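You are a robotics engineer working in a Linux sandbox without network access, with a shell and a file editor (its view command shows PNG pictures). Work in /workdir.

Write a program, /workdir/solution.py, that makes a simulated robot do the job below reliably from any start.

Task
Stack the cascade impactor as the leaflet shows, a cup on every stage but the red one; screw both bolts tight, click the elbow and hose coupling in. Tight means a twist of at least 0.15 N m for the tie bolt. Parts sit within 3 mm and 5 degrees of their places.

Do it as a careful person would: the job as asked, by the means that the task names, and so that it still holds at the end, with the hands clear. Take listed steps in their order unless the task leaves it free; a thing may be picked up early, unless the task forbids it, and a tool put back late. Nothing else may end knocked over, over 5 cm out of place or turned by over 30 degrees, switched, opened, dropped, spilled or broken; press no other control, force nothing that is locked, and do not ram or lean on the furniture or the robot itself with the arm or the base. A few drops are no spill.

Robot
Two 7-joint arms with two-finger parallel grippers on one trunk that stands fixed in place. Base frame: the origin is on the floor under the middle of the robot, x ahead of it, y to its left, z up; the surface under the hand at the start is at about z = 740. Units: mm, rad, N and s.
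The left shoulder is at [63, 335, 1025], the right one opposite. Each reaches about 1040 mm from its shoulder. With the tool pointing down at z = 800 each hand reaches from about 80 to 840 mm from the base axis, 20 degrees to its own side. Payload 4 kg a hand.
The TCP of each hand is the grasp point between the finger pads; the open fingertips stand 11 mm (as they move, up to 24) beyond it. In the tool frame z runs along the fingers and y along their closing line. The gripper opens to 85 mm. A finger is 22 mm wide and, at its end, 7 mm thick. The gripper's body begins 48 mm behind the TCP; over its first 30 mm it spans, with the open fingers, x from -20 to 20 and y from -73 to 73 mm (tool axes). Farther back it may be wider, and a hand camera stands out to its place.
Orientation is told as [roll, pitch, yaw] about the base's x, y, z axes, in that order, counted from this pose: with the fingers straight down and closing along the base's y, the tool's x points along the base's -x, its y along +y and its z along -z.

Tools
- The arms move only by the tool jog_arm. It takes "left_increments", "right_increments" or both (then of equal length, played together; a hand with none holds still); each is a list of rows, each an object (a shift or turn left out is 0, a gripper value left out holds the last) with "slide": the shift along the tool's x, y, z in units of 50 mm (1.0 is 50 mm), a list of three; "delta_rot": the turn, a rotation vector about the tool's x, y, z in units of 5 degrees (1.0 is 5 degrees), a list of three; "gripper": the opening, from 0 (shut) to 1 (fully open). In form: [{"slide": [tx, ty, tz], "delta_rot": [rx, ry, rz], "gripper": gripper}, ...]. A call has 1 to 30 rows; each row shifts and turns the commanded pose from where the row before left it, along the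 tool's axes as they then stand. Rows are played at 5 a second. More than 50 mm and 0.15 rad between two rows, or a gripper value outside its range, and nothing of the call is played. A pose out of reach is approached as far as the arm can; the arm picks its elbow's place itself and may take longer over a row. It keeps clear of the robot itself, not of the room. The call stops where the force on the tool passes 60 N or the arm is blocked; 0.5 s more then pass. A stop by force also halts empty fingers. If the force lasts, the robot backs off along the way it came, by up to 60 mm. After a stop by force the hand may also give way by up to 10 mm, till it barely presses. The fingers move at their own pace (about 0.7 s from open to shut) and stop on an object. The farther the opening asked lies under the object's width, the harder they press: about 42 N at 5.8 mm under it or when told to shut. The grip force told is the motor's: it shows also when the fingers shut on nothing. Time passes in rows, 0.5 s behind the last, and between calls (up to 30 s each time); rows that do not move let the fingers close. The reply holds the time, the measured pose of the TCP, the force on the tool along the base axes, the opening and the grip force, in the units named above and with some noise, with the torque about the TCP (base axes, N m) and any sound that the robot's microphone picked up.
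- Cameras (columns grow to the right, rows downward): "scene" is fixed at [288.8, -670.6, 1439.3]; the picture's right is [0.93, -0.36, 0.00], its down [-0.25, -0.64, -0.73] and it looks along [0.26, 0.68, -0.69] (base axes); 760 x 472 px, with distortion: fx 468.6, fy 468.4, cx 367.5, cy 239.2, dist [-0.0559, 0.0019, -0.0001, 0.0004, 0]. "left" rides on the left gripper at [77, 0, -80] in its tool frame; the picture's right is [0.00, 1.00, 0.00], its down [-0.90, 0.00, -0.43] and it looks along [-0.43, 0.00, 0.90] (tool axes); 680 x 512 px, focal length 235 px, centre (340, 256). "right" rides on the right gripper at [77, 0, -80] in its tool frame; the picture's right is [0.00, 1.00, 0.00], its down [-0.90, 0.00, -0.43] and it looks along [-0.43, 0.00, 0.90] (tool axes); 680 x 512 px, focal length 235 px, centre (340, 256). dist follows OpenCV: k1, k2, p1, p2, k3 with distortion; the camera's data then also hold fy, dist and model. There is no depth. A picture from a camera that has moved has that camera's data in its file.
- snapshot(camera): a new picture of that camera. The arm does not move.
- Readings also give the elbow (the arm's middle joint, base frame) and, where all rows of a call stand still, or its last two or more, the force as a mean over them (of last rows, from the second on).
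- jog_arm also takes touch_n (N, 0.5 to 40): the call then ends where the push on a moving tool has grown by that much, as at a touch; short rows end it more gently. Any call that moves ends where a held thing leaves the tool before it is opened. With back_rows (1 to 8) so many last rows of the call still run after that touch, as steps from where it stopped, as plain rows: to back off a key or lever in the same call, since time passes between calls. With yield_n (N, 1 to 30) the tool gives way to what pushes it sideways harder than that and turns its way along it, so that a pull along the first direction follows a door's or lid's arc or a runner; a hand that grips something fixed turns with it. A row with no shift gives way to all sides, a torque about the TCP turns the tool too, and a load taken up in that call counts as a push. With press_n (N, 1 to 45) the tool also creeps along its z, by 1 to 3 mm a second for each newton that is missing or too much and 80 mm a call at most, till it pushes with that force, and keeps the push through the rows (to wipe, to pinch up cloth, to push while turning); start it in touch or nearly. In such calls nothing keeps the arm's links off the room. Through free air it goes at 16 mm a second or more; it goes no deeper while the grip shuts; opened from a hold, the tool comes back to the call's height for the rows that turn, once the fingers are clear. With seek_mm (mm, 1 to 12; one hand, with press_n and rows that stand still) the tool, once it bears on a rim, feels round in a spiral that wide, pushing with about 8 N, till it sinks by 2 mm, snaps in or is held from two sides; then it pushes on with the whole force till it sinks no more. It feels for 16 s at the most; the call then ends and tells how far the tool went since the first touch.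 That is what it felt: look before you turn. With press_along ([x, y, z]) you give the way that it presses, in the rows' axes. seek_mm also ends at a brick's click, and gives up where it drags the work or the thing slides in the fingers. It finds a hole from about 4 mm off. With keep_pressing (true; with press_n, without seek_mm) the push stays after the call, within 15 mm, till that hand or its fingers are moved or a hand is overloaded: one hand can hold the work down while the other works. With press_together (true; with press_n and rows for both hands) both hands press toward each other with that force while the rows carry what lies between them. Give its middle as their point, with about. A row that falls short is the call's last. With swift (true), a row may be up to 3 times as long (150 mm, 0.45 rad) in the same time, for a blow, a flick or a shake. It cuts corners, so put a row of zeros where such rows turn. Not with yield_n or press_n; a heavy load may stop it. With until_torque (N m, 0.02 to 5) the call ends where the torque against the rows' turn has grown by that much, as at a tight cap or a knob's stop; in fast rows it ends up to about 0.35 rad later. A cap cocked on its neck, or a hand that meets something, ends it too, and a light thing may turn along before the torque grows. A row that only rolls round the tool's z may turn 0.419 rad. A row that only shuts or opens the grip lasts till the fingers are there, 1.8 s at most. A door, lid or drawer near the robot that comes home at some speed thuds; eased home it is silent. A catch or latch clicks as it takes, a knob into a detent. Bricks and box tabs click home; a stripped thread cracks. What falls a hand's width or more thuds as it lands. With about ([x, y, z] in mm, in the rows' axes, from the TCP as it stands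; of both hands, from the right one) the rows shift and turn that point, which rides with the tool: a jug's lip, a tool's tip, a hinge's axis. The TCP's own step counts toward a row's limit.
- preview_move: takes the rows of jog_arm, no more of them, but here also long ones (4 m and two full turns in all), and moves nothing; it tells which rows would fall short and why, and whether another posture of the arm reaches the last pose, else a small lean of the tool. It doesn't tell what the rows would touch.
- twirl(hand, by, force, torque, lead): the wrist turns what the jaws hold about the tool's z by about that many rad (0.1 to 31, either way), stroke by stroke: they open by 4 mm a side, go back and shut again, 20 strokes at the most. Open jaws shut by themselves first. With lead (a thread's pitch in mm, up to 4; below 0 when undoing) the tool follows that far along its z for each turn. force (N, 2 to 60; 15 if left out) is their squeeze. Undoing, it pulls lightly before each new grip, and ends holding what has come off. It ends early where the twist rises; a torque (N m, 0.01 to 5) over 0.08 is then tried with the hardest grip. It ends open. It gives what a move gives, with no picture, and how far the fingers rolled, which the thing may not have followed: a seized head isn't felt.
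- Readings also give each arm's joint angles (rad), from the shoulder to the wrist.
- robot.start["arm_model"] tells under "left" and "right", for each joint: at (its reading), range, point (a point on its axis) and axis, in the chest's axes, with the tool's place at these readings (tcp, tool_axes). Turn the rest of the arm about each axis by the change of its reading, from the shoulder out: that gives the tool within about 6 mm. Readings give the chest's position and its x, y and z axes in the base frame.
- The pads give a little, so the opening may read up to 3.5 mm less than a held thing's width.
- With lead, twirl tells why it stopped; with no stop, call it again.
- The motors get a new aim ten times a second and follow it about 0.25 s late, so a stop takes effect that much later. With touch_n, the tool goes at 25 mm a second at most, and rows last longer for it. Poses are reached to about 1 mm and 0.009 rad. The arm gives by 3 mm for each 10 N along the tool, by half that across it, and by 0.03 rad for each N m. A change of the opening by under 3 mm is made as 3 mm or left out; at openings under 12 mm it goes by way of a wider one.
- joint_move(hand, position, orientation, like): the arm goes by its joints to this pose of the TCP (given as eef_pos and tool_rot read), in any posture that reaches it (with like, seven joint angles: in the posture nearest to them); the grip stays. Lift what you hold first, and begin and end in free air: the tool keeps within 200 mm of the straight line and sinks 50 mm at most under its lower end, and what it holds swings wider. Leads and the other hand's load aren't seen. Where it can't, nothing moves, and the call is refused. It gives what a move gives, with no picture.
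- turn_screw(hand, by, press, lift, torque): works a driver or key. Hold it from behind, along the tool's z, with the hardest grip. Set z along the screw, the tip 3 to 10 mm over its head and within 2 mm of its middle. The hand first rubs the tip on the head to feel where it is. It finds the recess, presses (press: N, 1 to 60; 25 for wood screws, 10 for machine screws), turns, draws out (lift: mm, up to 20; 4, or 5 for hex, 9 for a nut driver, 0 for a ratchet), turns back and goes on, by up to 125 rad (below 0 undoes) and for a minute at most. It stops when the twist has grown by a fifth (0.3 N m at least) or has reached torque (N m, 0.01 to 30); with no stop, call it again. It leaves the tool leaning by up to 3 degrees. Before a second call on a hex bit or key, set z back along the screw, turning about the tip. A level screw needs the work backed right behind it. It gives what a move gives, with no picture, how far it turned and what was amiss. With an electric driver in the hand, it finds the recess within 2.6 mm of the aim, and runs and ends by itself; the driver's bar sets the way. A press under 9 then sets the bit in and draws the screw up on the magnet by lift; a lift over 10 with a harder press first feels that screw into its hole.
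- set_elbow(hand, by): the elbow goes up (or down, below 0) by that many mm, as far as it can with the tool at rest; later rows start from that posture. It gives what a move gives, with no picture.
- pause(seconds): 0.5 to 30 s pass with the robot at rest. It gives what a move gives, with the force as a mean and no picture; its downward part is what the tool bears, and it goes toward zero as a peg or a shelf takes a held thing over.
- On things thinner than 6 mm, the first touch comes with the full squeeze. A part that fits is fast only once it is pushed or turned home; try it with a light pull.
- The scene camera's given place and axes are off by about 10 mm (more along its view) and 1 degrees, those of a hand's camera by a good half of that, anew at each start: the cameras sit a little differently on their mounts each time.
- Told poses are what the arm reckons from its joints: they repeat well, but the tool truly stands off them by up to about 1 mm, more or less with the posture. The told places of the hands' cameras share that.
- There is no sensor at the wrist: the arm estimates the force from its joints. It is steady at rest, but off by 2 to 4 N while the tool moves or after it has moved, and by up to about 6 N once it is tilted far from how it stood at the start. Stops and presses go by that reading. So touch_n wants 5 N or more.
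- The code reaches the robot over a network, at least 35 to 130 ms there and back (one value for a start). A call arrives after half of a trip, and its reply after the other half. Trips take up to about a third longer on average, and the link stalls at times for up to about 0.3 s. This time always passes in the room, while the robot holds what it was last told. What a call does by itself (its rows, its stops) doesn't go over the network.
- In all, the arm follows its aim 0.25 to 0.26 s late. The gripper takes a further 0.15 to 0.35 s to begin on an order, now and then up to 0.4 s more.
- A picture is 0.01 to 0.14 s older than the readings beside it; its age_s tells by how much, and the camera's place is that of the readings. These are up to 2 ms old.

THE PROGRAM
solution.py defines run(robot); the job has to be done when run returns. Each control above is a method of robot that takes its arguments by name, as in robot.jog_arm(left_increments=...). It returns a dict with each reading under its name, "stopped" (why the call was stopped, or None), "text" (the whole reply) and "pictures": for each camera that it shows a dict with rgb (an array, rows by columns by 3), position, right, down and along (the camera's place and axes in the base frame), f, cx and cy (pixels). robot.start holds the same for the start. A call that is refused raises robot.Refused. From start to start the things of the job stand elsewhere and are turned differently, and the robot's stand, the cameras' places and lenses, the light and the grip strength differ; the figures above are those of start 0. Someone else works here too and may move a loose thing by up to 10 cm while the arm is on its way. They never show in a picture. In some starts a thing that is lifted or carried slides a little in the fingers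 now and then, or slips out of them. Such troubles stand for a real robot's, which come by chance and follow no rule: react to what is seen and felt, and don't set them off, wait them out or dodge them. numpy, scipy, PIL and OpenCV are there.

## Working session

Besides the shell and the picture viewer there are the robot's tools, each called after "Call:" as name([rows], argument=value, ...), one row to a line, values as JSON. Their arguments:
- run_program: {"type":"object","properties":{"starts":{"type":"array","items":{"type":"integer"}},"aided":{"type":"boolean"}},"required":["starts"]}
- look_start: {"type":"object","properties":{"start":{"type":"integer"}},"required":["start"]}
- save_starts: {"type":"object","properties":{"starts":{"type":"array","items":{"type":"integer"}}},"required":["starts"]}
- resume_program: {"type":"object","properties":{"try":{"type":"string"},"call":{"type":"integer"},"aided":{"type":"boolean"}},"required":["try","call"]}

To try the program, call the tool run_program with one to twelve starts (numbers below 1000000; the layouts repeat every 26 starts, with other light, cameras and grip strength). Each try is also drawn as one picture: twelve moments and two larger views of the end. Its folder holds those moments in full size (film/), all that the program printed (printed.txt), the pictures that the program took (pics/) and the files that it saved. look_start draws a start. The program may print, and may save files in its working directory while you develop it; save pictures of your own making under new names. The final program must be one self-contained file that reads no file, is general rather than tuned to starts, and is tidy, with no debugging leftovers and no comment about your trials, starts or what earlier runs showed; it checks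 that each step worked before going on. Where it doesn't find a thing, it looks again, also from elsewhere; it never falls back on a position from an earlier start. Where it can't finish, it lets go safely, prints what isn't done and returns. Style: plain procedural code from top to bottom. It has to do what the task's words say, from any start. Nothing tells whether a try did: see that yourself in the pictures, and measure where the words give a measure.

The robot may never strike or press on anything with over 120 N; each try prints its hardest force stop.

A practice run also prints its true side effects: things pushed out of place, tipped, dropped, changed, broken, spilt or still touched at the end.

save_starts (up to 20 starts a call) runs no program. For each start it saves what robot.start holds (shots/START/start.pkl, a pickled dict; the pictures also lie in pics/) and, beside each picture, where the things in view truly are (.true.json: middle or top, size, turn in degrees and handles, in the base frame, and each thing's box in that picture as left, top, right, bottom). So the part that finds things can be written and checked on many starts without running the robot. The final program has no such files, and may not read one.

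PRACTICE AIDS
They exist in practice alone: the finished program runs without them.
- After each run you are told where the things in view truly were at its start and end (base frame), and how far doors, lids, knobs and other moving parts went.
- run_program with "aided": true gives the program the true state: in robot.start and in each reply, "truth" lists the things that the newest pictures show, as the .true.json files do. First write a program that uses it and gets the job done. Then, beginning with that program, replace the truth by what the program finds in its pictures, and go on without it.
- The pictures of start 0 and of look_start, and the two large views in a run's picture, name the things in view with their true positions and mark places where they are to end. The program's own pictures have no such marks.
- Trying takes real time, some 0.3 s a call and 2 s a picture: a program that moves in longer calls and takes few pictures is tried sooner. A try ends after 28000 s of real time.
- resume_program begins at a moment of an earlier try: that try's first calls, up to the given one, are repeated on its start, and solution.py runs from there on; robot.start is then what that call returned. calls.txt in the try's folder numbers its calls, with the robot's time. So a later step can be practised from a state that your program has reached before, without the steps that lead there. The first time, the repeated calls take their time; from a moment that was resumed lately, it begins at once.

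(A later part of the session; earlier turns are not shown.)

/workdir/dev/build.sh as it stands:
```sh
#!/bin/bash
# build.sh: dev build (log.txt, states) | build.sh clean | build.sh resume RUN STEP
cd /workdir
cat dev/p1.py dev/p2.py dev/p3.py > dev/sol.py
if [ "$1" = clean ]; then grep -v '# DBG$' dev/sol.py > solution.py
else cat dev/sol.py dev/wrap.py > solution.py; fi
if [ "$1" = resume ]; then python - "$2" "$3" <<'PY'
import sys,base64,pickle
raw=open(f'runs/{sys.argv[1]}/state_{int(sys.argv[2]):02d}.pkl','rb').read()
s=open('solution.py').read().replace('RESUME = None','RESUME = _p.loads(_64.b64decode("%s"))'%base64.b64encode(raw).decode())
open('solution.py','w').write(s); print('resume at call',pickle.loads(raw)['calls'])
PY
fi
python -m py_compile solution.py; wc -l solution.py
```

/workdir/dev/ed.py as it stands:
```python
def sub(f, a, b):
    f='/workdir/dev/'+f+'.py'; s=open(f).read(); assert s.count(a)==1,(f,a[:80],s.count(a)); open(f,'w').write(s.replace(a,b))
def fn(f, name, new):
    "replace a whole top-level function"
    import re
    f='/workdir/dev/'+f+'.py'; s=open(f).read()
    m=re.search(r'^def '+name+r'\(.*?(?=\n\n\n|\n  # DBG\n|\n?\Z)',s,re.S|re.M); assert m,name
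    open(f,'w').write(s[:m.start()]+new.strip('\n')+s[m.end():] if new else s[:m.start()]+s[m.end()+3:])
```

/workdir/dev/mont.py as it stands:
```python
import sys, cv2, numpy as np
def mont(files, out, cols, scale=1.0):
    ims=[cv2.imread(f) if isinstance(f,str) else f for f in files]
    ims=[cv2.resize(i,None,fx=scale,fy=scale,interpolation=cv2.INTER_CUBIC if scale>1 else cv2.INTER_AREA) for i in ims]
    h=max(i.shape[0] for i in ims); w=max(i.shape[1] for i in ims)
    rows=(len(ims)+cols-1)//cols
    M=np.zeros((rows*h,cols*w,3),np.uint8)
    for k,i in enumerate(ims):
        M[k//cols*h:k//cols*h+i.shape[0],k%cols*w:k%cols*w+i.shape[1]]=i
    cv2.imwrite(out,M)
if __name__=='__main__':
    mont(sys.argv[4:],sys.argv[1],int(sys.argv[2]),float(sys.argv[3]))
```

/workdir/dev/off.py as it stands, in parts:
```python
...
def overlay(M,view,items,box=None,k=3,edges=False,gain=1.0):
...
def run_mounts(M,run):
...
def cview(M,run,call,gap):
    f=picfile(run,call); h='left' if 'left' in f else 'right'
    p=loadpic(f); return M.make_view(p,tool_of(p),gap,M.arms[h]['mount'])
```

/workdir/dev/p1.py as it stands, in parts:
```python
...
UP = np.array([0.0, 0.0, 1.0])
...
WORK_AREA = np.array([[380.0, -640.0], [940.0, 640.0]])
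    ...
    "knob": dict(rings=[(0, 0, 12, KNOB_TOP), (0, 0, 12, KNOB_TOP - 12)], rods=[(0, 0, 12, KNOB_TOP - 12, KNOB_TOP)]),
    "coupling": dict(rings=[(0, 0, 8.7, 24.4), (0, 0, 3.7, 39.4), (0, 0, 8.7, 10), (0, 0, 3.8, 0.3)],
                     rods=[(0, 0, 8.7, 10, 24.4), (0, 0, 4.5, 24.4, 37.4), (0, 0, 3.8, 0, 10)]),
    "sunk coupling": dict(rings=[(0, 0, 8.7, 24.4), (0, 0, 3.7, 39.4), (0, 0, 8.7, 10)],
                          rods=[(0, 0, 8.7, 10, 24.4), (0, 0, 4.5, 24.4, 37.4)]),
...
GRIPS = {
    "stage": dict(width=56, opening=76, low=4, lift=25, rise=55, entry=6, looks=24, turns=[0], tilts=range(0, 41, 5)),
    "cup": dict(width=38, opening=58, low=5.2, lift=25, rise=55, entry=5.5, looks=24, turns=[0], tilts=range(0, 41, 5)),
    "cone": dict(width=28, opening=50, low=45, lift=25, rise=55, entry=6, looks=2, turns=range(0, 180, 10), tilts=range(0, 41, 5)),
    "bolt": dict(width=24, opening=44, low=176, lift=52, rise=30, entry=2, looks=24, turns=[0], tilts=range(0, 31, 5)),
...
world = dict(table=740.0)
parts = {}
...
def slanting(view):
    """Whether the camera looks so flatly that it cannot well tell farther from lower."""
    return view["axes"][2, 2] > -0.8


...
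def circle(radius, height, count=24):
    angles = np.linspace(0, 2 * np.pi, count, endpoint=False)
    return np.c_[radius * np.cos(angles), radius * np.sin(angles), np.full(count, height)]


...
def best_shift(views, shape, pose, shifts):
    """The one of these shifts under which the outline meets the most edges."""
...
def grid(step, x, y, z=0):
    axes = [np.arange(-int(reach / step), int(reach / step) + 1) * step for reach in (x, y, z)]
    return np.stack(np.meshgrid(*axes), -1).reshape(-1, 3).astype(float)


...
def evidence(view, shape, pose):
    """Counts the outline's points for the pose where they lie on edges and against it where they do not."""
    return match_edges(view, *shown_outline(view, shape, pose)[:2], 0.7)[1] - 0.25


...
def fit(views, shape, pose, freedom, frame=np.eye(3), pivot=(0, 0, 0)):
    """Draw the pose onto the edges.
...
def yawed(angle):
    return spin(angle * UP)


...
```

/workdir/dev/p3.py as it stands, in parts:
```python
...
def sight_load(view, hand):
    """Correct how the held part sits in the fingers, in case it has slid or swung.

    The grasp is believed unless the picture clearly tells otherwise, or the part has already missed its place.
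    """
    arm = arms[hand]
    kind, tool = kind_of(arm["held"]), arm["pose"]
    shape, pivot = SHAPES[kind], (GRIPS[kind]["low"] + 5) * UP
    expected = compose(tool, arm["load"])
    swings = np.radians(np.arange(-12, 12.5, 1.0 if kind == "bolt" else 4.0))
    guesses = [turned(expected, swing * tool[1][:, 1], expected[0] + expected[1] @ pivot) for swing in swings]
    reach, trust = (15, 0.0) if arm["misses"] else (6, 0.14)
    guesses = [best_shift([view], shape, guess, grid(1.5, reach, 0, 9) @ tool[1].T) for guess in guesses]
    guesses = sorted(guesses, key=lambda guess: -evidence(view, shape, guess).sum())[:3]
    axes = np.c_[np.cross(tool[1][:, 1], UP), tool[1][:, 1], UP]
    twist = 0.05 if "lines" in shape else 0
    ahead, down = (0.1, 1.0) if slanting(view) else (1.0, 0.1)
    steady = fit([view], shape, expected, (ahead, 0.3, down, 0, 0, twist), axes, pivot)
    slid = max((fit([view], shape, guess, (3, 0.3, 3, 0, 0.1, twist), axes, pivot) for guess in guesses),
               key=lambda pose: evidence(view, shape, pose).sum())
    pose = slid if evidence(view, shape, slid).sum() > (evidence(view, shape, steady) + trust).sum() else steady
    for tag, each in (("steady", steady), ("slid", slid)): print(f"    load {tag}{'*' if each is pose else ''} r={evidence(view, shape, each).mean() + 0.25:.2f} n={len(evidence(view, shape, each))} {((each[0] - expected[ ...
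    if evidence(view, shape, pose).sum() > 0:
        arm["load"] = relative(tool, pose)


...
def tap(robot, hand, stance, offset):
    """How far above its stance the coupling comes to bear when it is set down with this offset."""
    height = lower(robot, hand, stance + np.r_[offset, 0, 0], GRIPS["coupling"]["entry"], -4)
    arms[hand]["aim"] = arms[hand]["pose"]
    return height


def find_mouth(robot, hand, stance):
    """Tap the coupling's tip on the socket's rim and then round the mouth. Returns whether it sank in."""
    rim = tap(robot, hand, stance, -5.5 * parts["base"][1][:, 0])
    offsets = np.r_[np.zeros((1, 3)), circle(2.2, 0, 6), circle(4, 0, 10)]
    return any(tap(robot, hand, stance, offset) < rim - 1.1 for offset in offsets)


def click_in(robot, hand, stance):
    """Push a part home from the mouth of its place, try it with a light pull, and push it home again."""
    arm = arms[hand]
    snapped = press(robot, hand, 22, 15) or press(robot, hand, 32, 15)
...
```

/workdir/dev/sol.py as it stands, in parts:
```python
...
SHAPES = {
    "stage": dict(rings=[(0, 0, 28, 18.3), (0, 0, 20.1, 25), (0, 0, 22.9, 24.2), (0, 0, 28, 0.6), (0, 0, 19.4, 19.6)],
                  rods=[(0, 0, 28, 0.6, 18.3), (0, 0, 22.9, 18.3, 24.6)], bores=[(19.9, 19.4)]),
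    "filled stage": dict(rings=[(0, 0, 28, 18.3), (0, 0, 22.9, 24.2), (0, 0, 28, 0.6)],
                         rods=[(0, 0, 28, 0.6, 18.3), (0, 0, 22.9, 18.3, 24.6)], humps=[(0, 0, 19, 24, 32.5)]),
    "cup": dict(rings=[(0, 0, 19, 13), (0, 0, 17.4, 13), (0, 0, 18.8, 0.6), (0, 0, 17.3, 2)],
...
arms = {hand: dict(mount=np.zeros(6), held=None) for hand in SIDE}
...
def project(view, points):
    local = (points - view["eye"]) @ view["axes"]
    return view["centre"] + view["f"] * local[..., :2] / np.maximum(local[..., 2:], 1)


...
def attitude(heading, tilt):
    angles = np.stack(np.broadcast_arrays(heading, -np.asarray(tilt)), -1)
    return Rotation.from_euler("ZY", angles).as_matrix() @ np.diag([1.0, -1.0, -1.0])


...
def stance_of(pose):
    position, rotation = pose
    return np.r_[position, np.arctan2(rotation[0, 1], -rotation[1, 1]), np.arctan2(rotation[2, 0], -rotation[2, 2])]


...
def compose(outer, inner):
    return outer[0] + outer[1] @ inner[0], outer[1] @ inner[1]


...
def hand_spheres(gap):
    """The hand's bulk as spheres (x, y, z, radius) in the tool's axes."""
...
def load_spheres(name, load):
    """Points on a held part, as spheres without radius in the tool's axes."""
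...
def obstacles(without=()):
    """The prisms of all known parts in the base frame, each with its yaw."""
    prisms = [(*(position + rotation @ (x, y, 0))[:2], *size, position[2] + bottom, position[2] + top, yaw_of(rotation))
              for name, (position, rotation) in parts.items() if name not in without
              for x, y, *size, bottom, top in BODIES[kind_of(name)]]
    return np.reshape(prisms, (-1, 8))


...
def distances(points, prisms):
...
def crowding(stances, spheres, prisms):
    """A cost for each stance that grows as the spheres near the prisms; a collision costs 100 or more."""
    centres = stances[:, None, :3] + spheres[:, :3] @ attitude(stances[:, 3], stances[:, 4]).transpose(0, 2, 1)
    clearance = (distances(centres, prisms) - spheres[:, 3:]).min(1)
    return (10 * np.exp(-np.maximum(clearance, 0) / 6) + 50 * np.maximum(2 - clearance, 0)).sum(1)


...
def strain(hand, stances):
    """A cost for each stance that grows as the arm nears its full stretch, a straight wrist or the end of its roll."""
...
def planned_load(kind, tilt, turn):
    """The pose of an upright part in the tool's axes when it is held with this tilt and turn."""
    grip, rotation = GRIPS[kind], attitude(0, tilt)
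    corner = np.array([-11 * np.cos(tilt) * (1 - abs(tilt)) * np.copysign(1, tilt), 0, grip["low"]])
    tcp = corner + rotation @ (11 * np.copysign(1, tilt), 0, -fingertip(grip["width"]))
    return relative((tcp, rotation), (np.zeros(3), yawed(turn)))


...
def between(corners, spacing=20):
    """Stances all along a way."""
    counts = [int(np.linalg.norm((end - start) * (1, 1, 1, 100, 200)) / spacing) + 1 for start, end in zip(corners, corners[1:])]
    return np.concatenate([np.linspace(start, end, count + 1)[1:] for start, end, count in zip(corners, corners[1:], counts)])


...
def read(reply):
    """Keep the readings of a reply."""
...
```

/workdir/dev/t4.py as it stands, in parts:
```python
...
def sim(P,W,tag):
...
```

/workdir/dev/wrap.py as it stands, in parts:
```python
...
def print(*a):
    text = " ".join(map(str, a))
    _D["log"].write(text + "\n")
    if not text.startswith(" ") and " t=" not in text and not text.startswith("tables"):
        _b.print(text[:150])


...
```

```bash
cd /workdir; for s in 40 36 19 3; do echo == $s; grep 'coupling t=\|sight\|load\|put cost\|press\|pull\|rest' runs/027_start$s/log.txt | head -$([ $s = 40 ] && echo 22 || echo 9) | cut -c1-110; done
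```

```text
== 40
coupling t=43.6 right cost 12.3 at [ 729. -265.  827.] [-89. -20.]
    sight coupling r=0.37 moved [-1.3  3.   0. ] yaw 0.0 
  put cost 5.9 at [613. -89. 810.] [-90. -20.]
    load steady r=0.29 n=61 [0.  0.3 1.8] [0. 0. 0.] 
    load slid* r=0.48 n=64 [ 4.5  0.7 -0.4] [-0.  -1.8  0. ] 
    sight socket r=0.62 moved [-1.3  1.6  0. ] yaw 0.0 
    press [ 0.7  3.  -3.3] [-6.8  0.2 21.7]
    pull 0.3 [ 1.1  3.3 -5.2]
    rest [-0.   2.6 -3. ] [-0.3  2.7  1.3]
  put cost 5.5 at [613. -91. 810.] [-90. -18.]
    load steady r=0.35 n=57 [0.  0.3 1.8] [0. 0. 0.] 
    load slid* r=0.51 n=56 [4.8 0.3 0. ] [ 0.  -3.1 -0. ] 
    sight socket r=0.64 moved [-1.1  1.7  0. ] yaw 0.0 
    press [ 0.7  5.7 -3.9] [-9.7 -0.4 21.4]
    pull 0.1 [-0.7  3.5 -6.6]
    rest [ 0.3  5.4 -3.8] [-3.   2.7  0.7]
  put cost 5.5 at [612. -93. 811.] [-90. -15.]
    load steady* r=0.42 n=57 [0.  0.1 0.8] [0. 0. 0.] 
    load slid r=0.48 n=57 [-0.   0.1  2.3] [ 0.  -3.2  0. ] 
    sight socket r=0.63 moved [0. 1. 0.] yaw 0.0 
  put cost 5.6 at [612. -93. 810.] [-90. -15.]
    load steady* r=0.47 n=57 [-0.   0.3 -0. ] [0. 0. 0.] 
== 36
coupling t=43.3 right cost 12.5 at [ 648. -313.  828.] [-123.  -20.]
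    sight coupling r=0.50 moved [-0.8 -0.6  0. ] yaw -0.0 
  put cost 6.1 at [613. -89. 810.] [-90. -20.]
    load steady* r=0.56 n=65 [ 0.   0.3 -0.4] [0. 0. 0.] 
    load slid r=0.64 n=65 [ 2.4  0.3 -1.7] [ 0.  -1.2 -0. ] 
    sight socket r=0.59 moved [-0.3 -2.   0. ] yaw -0.0 
    press [ 0.7  1.9 -2.2] [-5.7 -2.  21.7]
    pull 0.4 [ 0.2  1.9 -8.9]
    rest [ 0.7  1.5 -2. ] [-1.8  0.3  1.8]
== 19
coupling t=43.1 right cost 11.6 at [ 658. -323.  828.] [-104.  -20.]
    sight coupling r=0.39 moved [ 0.6 -0.7  0. ] yaw -0.0 
  put cost 6.0 at [ 611. -139.  809.] [-105.  -20.]
    load steady* r=0.43 n=61 [ 0.  -0.3  0.8] [0. 0. 0.] 
    load slid r=0.53 n=60 [ 3.4 -0.2 -1.3] [ 0.  -0.8 -0. ] 
    sight socket r=0.56 moved [ 0.7 -1.4  0. ] yaw 0.0 
    press [ 0.9  2.4 -0.8] [-6.5 -3.5 22. ]
    pull 1.1 [-1.1 -1.1 -8.4]
    rest [ 1.1  1.5 -0.5] [-3.4 -1.6  0.1]
== 3
coupling t=45.0 right cost 13.0 at [ 719. -317.  827.] [-87. -15.]
    sight coupling r=0.73 moved [-1.2  1.4  0. ] yaw -0.0 
  put cost 8.2 at [614. -87. 808.] [-90. -15.]
    load steady r=0.43 n=56 [0.  0.1 0.7] [0. 0. 0.] 
    load slid* r=0.63 n=55 [ 2.7  0.3 -1.3] [-0.  -0.8  0. ] 
    sight socket r=0.66 moved [-0.9  0.1  0. ] yaw -0.0 
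    press [ 0.9  3.4 -2.1] [-10.1  -2.6  22.2]
    pull 0.8 [-4.5  1.4 -7.2]
    rest [ 1.1  3.1 -2.3] [-5.4 -0.3  1.4]
```

```bash
cd /workdir; cat > dev/t9.py <<'EOF'
from off import *
import sol as M
ims=[]
for s,tilt in ((3,-15),(36,-20)):
    run=f'027_start{s}'
    mo=run_mounts(M,run)
    M.arms['right']['mount']=mo['right']
    calls=[int(m) for m in re.findall(r'\[(\d+)\] pic',open(f'/workdir/runs/{run}/log.txt').read())][8:10]
    v=cview(M,run,calls[1],8.8)
    st=M.stance_of(v['tool']); load=M.planned_load('coupling',np.radians(tilt),0)
    pose=M.compose(v['tool'],load)
    px=M.project(v,(pose[0]+[0,0,20])[None])[0]; box=np.array([px[0]-35,px[1]-45,px[0]+35,px[1]+45])
    ims.append(overlay(M,v,[],box,k=5.5)); ims.append(overlay(M,v,[(M.SHAPES['coupling'],pose)],box,k=5.5))
cv2.imwrite('/workdir/view/a.png',np.hstack(ims))
EOF
cd dev; python t9.py
```

```text
(no output)
```

View /workdir/view/a.png

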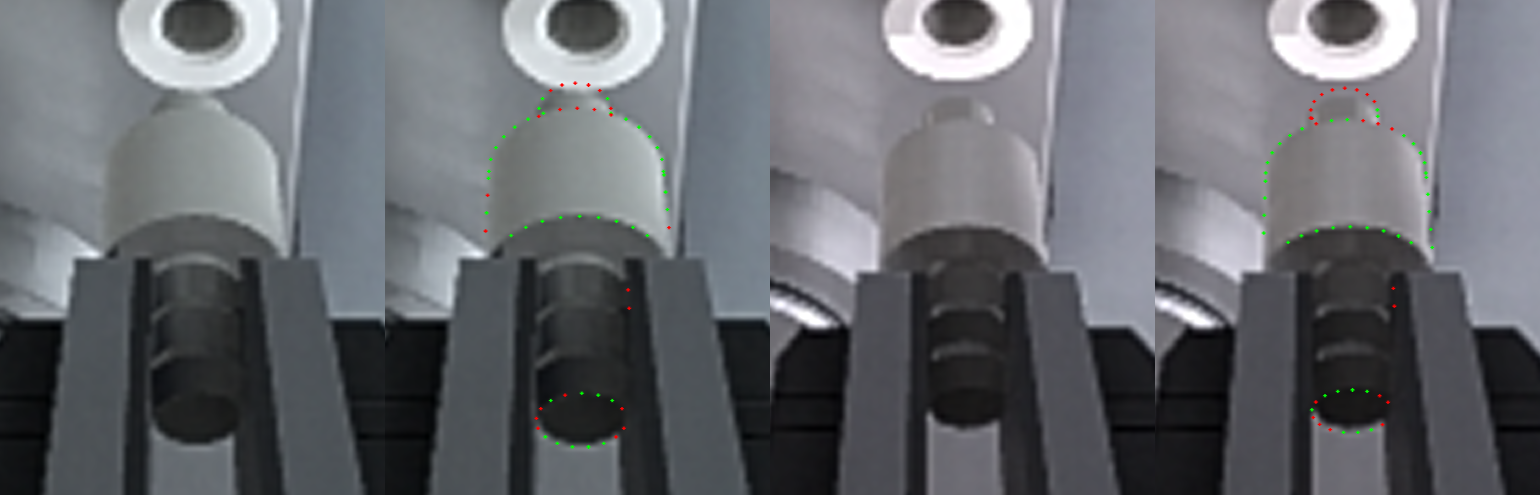

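```bash
cd /workdir; python - <<'EOF'
import sys; sys.path.insert(0,'dev')
from ed import *
sub('p1','(0, 0, 3.7, 39.4), (0, 0, 8.7, 10), (0, 0, 3.8, 0.3)]','(0, 0, 3.6, 39.1), (0, 0, 8.7, 10), (0, 0, 3.2, 0.6)]')
sub('p1','"sunk coupling": dict(rings=[(0, 0, 8.7, 24.4), (0, 0, 3.7, 39.4)','"sunk coupling": dict(rings=[(0, 0, 8.7, 24.4), (0, 0, 3.6, 39.1)')
fn('p3','find_mouth','''
def find_mouth(robot, hand, stance):
    """Tap the coupling's tip on the socket's rim and then round the mouth. Returns whether it sank in.

    The taps spread mostly along the camera's line of sight, where the picture tells least.
    """
    rim = tap(robot, hand, stance, -5.5 * parts["base"][1][:, 0])
    offsets = sorted(grid(1.7, 5.2, 1.8), key=lambda offset: np.hypot(offset[0], 1.8 * offset[1]))
    return any(tap(robot, hand, stance, yawed(stance[3]) @ offset) < rim - 0.9 for offset in offsets)
''')
sub('p3','''    reach, trust = (15, 0.0) if arm["misses"] else (6, 0.14)
    guesses = [best_shift([view], shape, guess, grid(1.5, reach, 0, 9) @ tool[1].T) for guess in guesses]
    guesses = sorted(guesses, key=lambda guess: -evidence(view, shape, guess).sum())[:3]
    axes = np.c_[np.cross(tool[1][:, 1], UP), tool[1][:, 1], UP]
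''','''    reach, trust = (15, 0.0) if arm["misses"] else (6, 0.14)
    axes = np.c_[np.cross(tool[1][:, 1], UP), tool[1][:, 1], UP]
    shifts = grid(1.0, 0, 0, 9) if slanting(view) else grid(1.5, reach, 0, 9) @ tool[1].T
    guesses = [best_shift([view], shape, guess, shifts) for guess in guesses]
    guesses = sorted(guesses, key=lambda guess: -evidence(view, shape, guess).sum())[:3]
''')
sub('p3','''    slid = max((fit([view], shape, guess, (3, 0.3, 3, 0, 0.1, twist), axes, pivot) for guess in guesses),''',
'''    slid = max((fit([view], shape, guess, (3 * ahead, 0.3, 3, 0, 0.1, twist), axes, pivot) for guess in guesses),''')
EOF
cat dev/t4.py
```

```text
from off import *
import sol as M
def goto(h,st,op=0):
    a=M.arms[h]
    for o in M.SIDE:
        if o!=h and not M.arms[o]['parked']:
            M.plan_way(o,M.rest_stance(o),0); M.arms[o].update(aim=M.pose_of(M.rest_stance(o)),pose=M.pose_of(M.rest_stance(o)),parked=True)
    w=M.plan_way(h,st,op); a.update(aim=M.pose_of(st),pose=M.pose_of(st),parked=False)
    if op: a['gap']=op
    return w
def at(h,st): M.arms[h].update(aim=M.pose_of(st),pose=M.pose_of(st))
def sim(P,W,tag):
    M.parts.clear(); M.stack.clear(); M.parts.update(P); M.world.update(W); t0=time.time(); out=[]
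    for h in M.SIDE: M.arms[h].update(aim=M.pose_of(M.rest_stance(h)),pose=M.pose_of(M.rest_stance(h)),parked=True,gap=85,held=None)
    steps=[x for st in M.STAGES for x in (st,'cup')][:-1]+['cone','bolt 1','bolt 2','elbow','coupling']
    for n in steps:
        if n=='cup': n=M.next_cup()
        k=M.kind_of(n); g=M.GRIPS[k]; goal=M.place_for(n)
        c,h,load,st=M.plan_grip(n,goal)
        goto(h,M.raised(st,g["rise"]),g['opening']); at(h,M.raised(st,g['lift'])); M.arms[h].update(held=n,load=load,gap=g['width'])
        c2,st2=M.best_put(h,n,load,goal)
        w=goto(h,M.standoff(k,st2[None])[0]); at(h,M.raised(st2,g["rise"])); M.arms[h].update(held=None,gap=g['width']+14)
        M.parts[n]=goal; M.stack.append(n)
        if c>14 or k not in('stage','cup'): out.append(f"{n}:{h[0]} {c:.0f}({c2:.0f}) h{np.degrees(st[3]):.0f}>{np.degrees(st2[3]):.0f} t{np.degrees(st[4]):.0f}")
        if k=='bolt': hh,s3=M.twirl_stance(n); out[-1]+=f' tw {hh[0]}{np.degrees(s3[4]):.1f}'
    print(tag,round(time.time()-t0),'; '.join(out),flush=True)
if __name__=='__main__':
    for s in map(int,sys.argv[1:]): sim(*pickle.load(open(f'/tmp/parts{s}.pkl','rb')),s)
```

```bash
cd /workdir; python - <<'EOF'
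import sys; sys.path.insert(0,'dev')
from ed import *
fn('p2','plan_way','''
def candidate_ways(start, goal, floor):
    """Ways between two stances that go across no lower than floor: straight, or by a point aside or near the goal."""
    ways = [[start, goal]] if np.linalg.norm(goal[:2] - start[:2]) < 40 or min(start[2], goal[2]) > floor else []
    for height in floor + np.r_[0, 15, 30:270:30]:
        first, last = (np.r_[stance[:2], max(stance[2], height), stance[3:]] for stance in (start, goal))
        ways.append([start, first, last, goal])
        stops = [(first + last) / 2 + np.r_[aside, 0, 0] for aside in np.r_[circle(90, 0, 8), circle(180, 0, 8)]]
        if last[2] > first[2] + 10:
            stops += [last + np.r_[aside, 0, 0] for aside in np.r_[np.zeros((1, 3)), circle(60, 0, 8), circle(130, 0, 8)]]
        for stop in stops:
            stop[:3] = *np.clip(stop[:2], *world.get("bounds", WORK_AREA)), first[2]
            ways.append([start, first, stop, last, goal])
    return ways


def hazard(stances, load, prisms):
    """A cost for each stance of what a slip would do there: how far the load falls, and whether onto something."""
    fall = stances[:, 2] + (attitude(0, stances[:, 4])[:, 2] @ load[:, :3].T).min(1) - world["table"]
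    landed = stances - np.outer(fall, (0, 0, 1, 0, 0))
    return fall / 60 + np.minimum(crowding(landed, load, prisms) / 100, 1)


def plan_way(hand, goal, opening):
    """The corners of a short and clear way from where the hand is to a stance. A held part is carried low."""
    arm, start = arms[hand], stance_of(arms[hand]["aim"])
    load = load_spheres(arm["held"], arm["load"]) if arm["held"] else np.zeros((0, 4))
    spheres = np.r_[hand_spheres(max(opening, arm["gap"])), load]
    other = arms["left" if hand == "right" else "right"]["pose"][0]
    prisms = np.r_[obstacles([arm["held"]]), [(*other[:2], 0, 0, 90, other[2] - 30, 2000, 0)]]
    lowest = min((spheres[:, :3] @ attitude(0, stance[4])[2] - spheres[:, 3]).min() for stance in (start, goal))
    floor = max(world["table"] + (33 if arm["held"] else 65) - lowest, min(start[2], goal[2]) - 0.01)
    ways, best = candidate_ways(start, goal, floor), (np.inf, None)
    lengths = [np.linalg.norm(np.diff(way, axis=0)[:, :3], axis=1).sum() for way in ways]
    for index in np.argsort(lengths, kind="stable"):
        stances = between(ways[index])
        cost = lengths[index] / 50 + strain(hand, stances).max()
        if cost < best[0] and arm["held"]:
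            cost += hazard(stances, load, prisms).mean() * lengths[index] / 20
        if cost < best[0]:
            cost += crowding(stances, spheres, prisms).sum()
        if cost < best[0]:
            best = (cost, ways[index][1:])
    if best[0] > 120: print("    way cost", round(best[0]), np.round(best[1], 2).tolist())  # DBG
    return best[1]
''')
for k in ('"stage": dict(width=56, opening=76, low=4, lift=25','"cup": dict(width=38, opening=58, low=5.2, lift=25','"cone": dict(width=28, opening=50, low=45, lift=25'):
    sub('p1',k,k[:-2]+'30')
EOF
dev/build.sh; cd dev; cat > t10.py <<'EOF'
from t4 import *
import t4
log=[]
_pw=M.plan_way
def pw(h,g,op):
    w=_pw(h,g,op); a=M.arms[h]
    if a['held']:
        st=M.between([M.stance_of(a['aim'])]+list(w),5); ld=M.load_spheres(a['held'],a['load']); pr=M.obstacles([a['held']])
        fall=st[:,2]+(M.attitude(0,st[:,4])[:,2]@ld[:,:3].T).min(1)-M.world['table']
        sp=np.r_[M.hand_spheres(a['gap']),ld]
        cen=st[:,None,:3]+sp[:,:3]@M.attitude(st[:,3],st[:,4]).transpose(0,2,1)
        cl=(M.distances(cen,pr)-sp[:,3:]).min()
        over=M.hazard(st,ld,pr)-fall/60>0.9
        log.append(f"{a['held'][:5]} L{len(st)*5} low{(fall<52).mean():.1f} over{over.mean():.1f} cl{cl:.0f}")
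    return w
M.plan_way=pw
for s in sys.argv[1:]:
    st=pickle.load(open(f'/workdir/runs/021_start{s}/state_01.pkl','rb')); log.clear()
    sim(st['parts'],st['world'],s); print('   ',' | '.join(log))
EOF
python t10.py 33 36 40
```

```text
1397 solution.py
33 15 cone:l 1(0) h-31>-30 t15; bolt 1:r 16(16) h41>30 t15 tw l0.0; bolt 2:r 9(9) h11>30 t10 tw r0.0; elbow:r 1(1) h-4>-0 t15; coupling:r 10(7) h-94>-105 t-25
    black L290 low0.7 over0.6 cl21 | cup 3 L235 low0.1 over0.7 cl23 | purpl L175 low0.5 over0.5 cl20 | cup 5 L375 low0.6 over0.4 cl19 | blue L400 low0.4 over0.2 cl20 | cup 2 L360 low0.7 over0.1 cl20 | green L200 low0.4 over0.2 cl18 | cup 6 L160 low0.2 over0.7 cl25 | yello L245 low0.4 over0.2 cl20 | cup 4 L490 low0.7 over0.2 cl25 | orang L560 low0.7 over0.1 cl19 | cup 1 L255 low0.3 over0.1 cl26 | red L335 low0.5 over0.3 cl17 | cone L390 low0.5 over0.3 cl16 | bolt  L315 low0.0 over0.2 cl12 | bolt  L235 low0.0 over0.3 cl11 | elbow L485 low0.0 over0.3 cl16 | coupl L290 low0.1 over0.3 cl13
36 15 cone:l 1(0) h-12>-30 t15; bolt 1:r 16(15) h27>30 t10 tw l0.0; bolt 2:r 9(9) h12>30 t10 tw r0.0; elbow:r 2(0) h-33>-0 t15; coupling:r 9(7) h-63>-105 t-25
    black L340 low0.9 over0.2 cl21 | cup 2 L445 low0.6 over0.3 cl14 | purpl L125 low0.4 over0.6 cl20 | cup 5 L125 low0.5 over0.3 cl26 | blue L235 low0.6 over0.4 cl20 | cup 6 L175 low0.5 over0.2 cl22 | green L180 low0.2 over0.2 cl20 | cup 3 L230 low0.6 over0.2 cl25 | yello L325 low0.6 over0.4 cl15 | cup 1 L165 low0.2 over0.2 cl25 | orang L450 low0.7 over0.2 cl17 | cup 4 L295 low0.4 over0.1 cl26 | red L335 low0.5 over0.5 cl14 | cone L420 low0.6 over0.3 cl18 | bolt  L335 low0.0 over0.1 cl12 | bolt  L225 low0.0 over0.2 cl11 | elbow L470 low0.0 over0.2 cl16 | coupl L245 low0.6 over0.4 cl10
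40 14 cone:l 1(0) h18>-50 t15; bolt 1:r 16(16) h46>30 t15 tw l0.0; bolt 2:r 9(9) h16>30 t10 tw r0.0; elbow:r 1(0) h1>-0 t15; coupling:r 10(7) h106>-105 t-25
    black L280 low0.9 over0.2 cl20 | cup 1 L520 low0.0 over0.5 cl13 | purpl L365 low0.6 over0.5 cl16 | cup 4 L325 low0.5 over0.5 cl15 | blue L430 low0.6 over0.2 cl20 | cup 2 L175 low0.2 over0.5 cl26 | green L290 low0.1 over0.5 cl17 | cup 3 L340 low0.6 over0.3 cl26 | yello L145 low0.2 over0.3 cl16 | cup 6 L180 low0.2 over0.3 cl26 | orang L400 low0.4 over0.2 cl20 | cup 5 L220 low0.2 over0.1 cl26 | red L280 low0.4 over0.2 cl19 | cone L355 low0.5 over0.3 cl8 | bolt  L305 low0.0 over0.1 cl12 | bolt  L205 low0.0 over0.4 cl11 | elbow L460 low0.0 over0.3 cl15 | coupl L480 low0.0 over0.3 cl13
```

```bash
cd /workdir; ls; ls dev; wc -l dev/p1.py dev/p2.py dev/p3.py; cat dev/build.sh
```

```text
__pycache__
dev
pics
runs
shots
solution.py
start0
view
Q.pkl
Q2.pkl
ba.py
build.sh
cal004l.npy
cal006r.npy
ed.py
edg.py
fing.py
fing2.py
geo.py
head.py
kin.py
lib.py
mont.py
off.py
p1.py
p2.py
p3.py
probe.py
sliptest.py
sol.py
survey.py
t1.py
t10.py
t2.py
t3.py
t4.py
t5.py
t6.py
t7.py
t8.py
t9.py
truecal.pkl
truth.pkl
wrap.py
  523 dev/p1.py
  370 dev/p2.py
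  431 dev/p3.py
 1324 total
#!/bin/bash
# build.sh: dev build (log.txt, states) | build.sh clean | build.sh resume RUN STEP
cd /workdir
cat dev/p1.py dev/p2.py dev/p3.py > dev/sol.py
if [ "$1" = clean ]; then grep -v '# DBG$' dev/sol.py > solution.py
else cat dev/sol.py dev/wrap.py > solution.py; fi
if [ "$1" = resume ]; then python - "$2" "$3" <<'PY'
import sys,base64,pickle
raw=open(f'runs/{sys.argv[1]}/state_{int(sys.argv[2]):02d}.pkl','rb').read()
s=open('solution.py').read().replace('RESUME = None','RESUME = _p.loads(_64.b64decode("%s"))'%base64.b64encode(raw).decode())
open('solution.py','w').write(s); print('resume at call',pickle.loads(raw)['calls'])
PY
fi
python -m py_compile solution.py; wc -l solution.py
```

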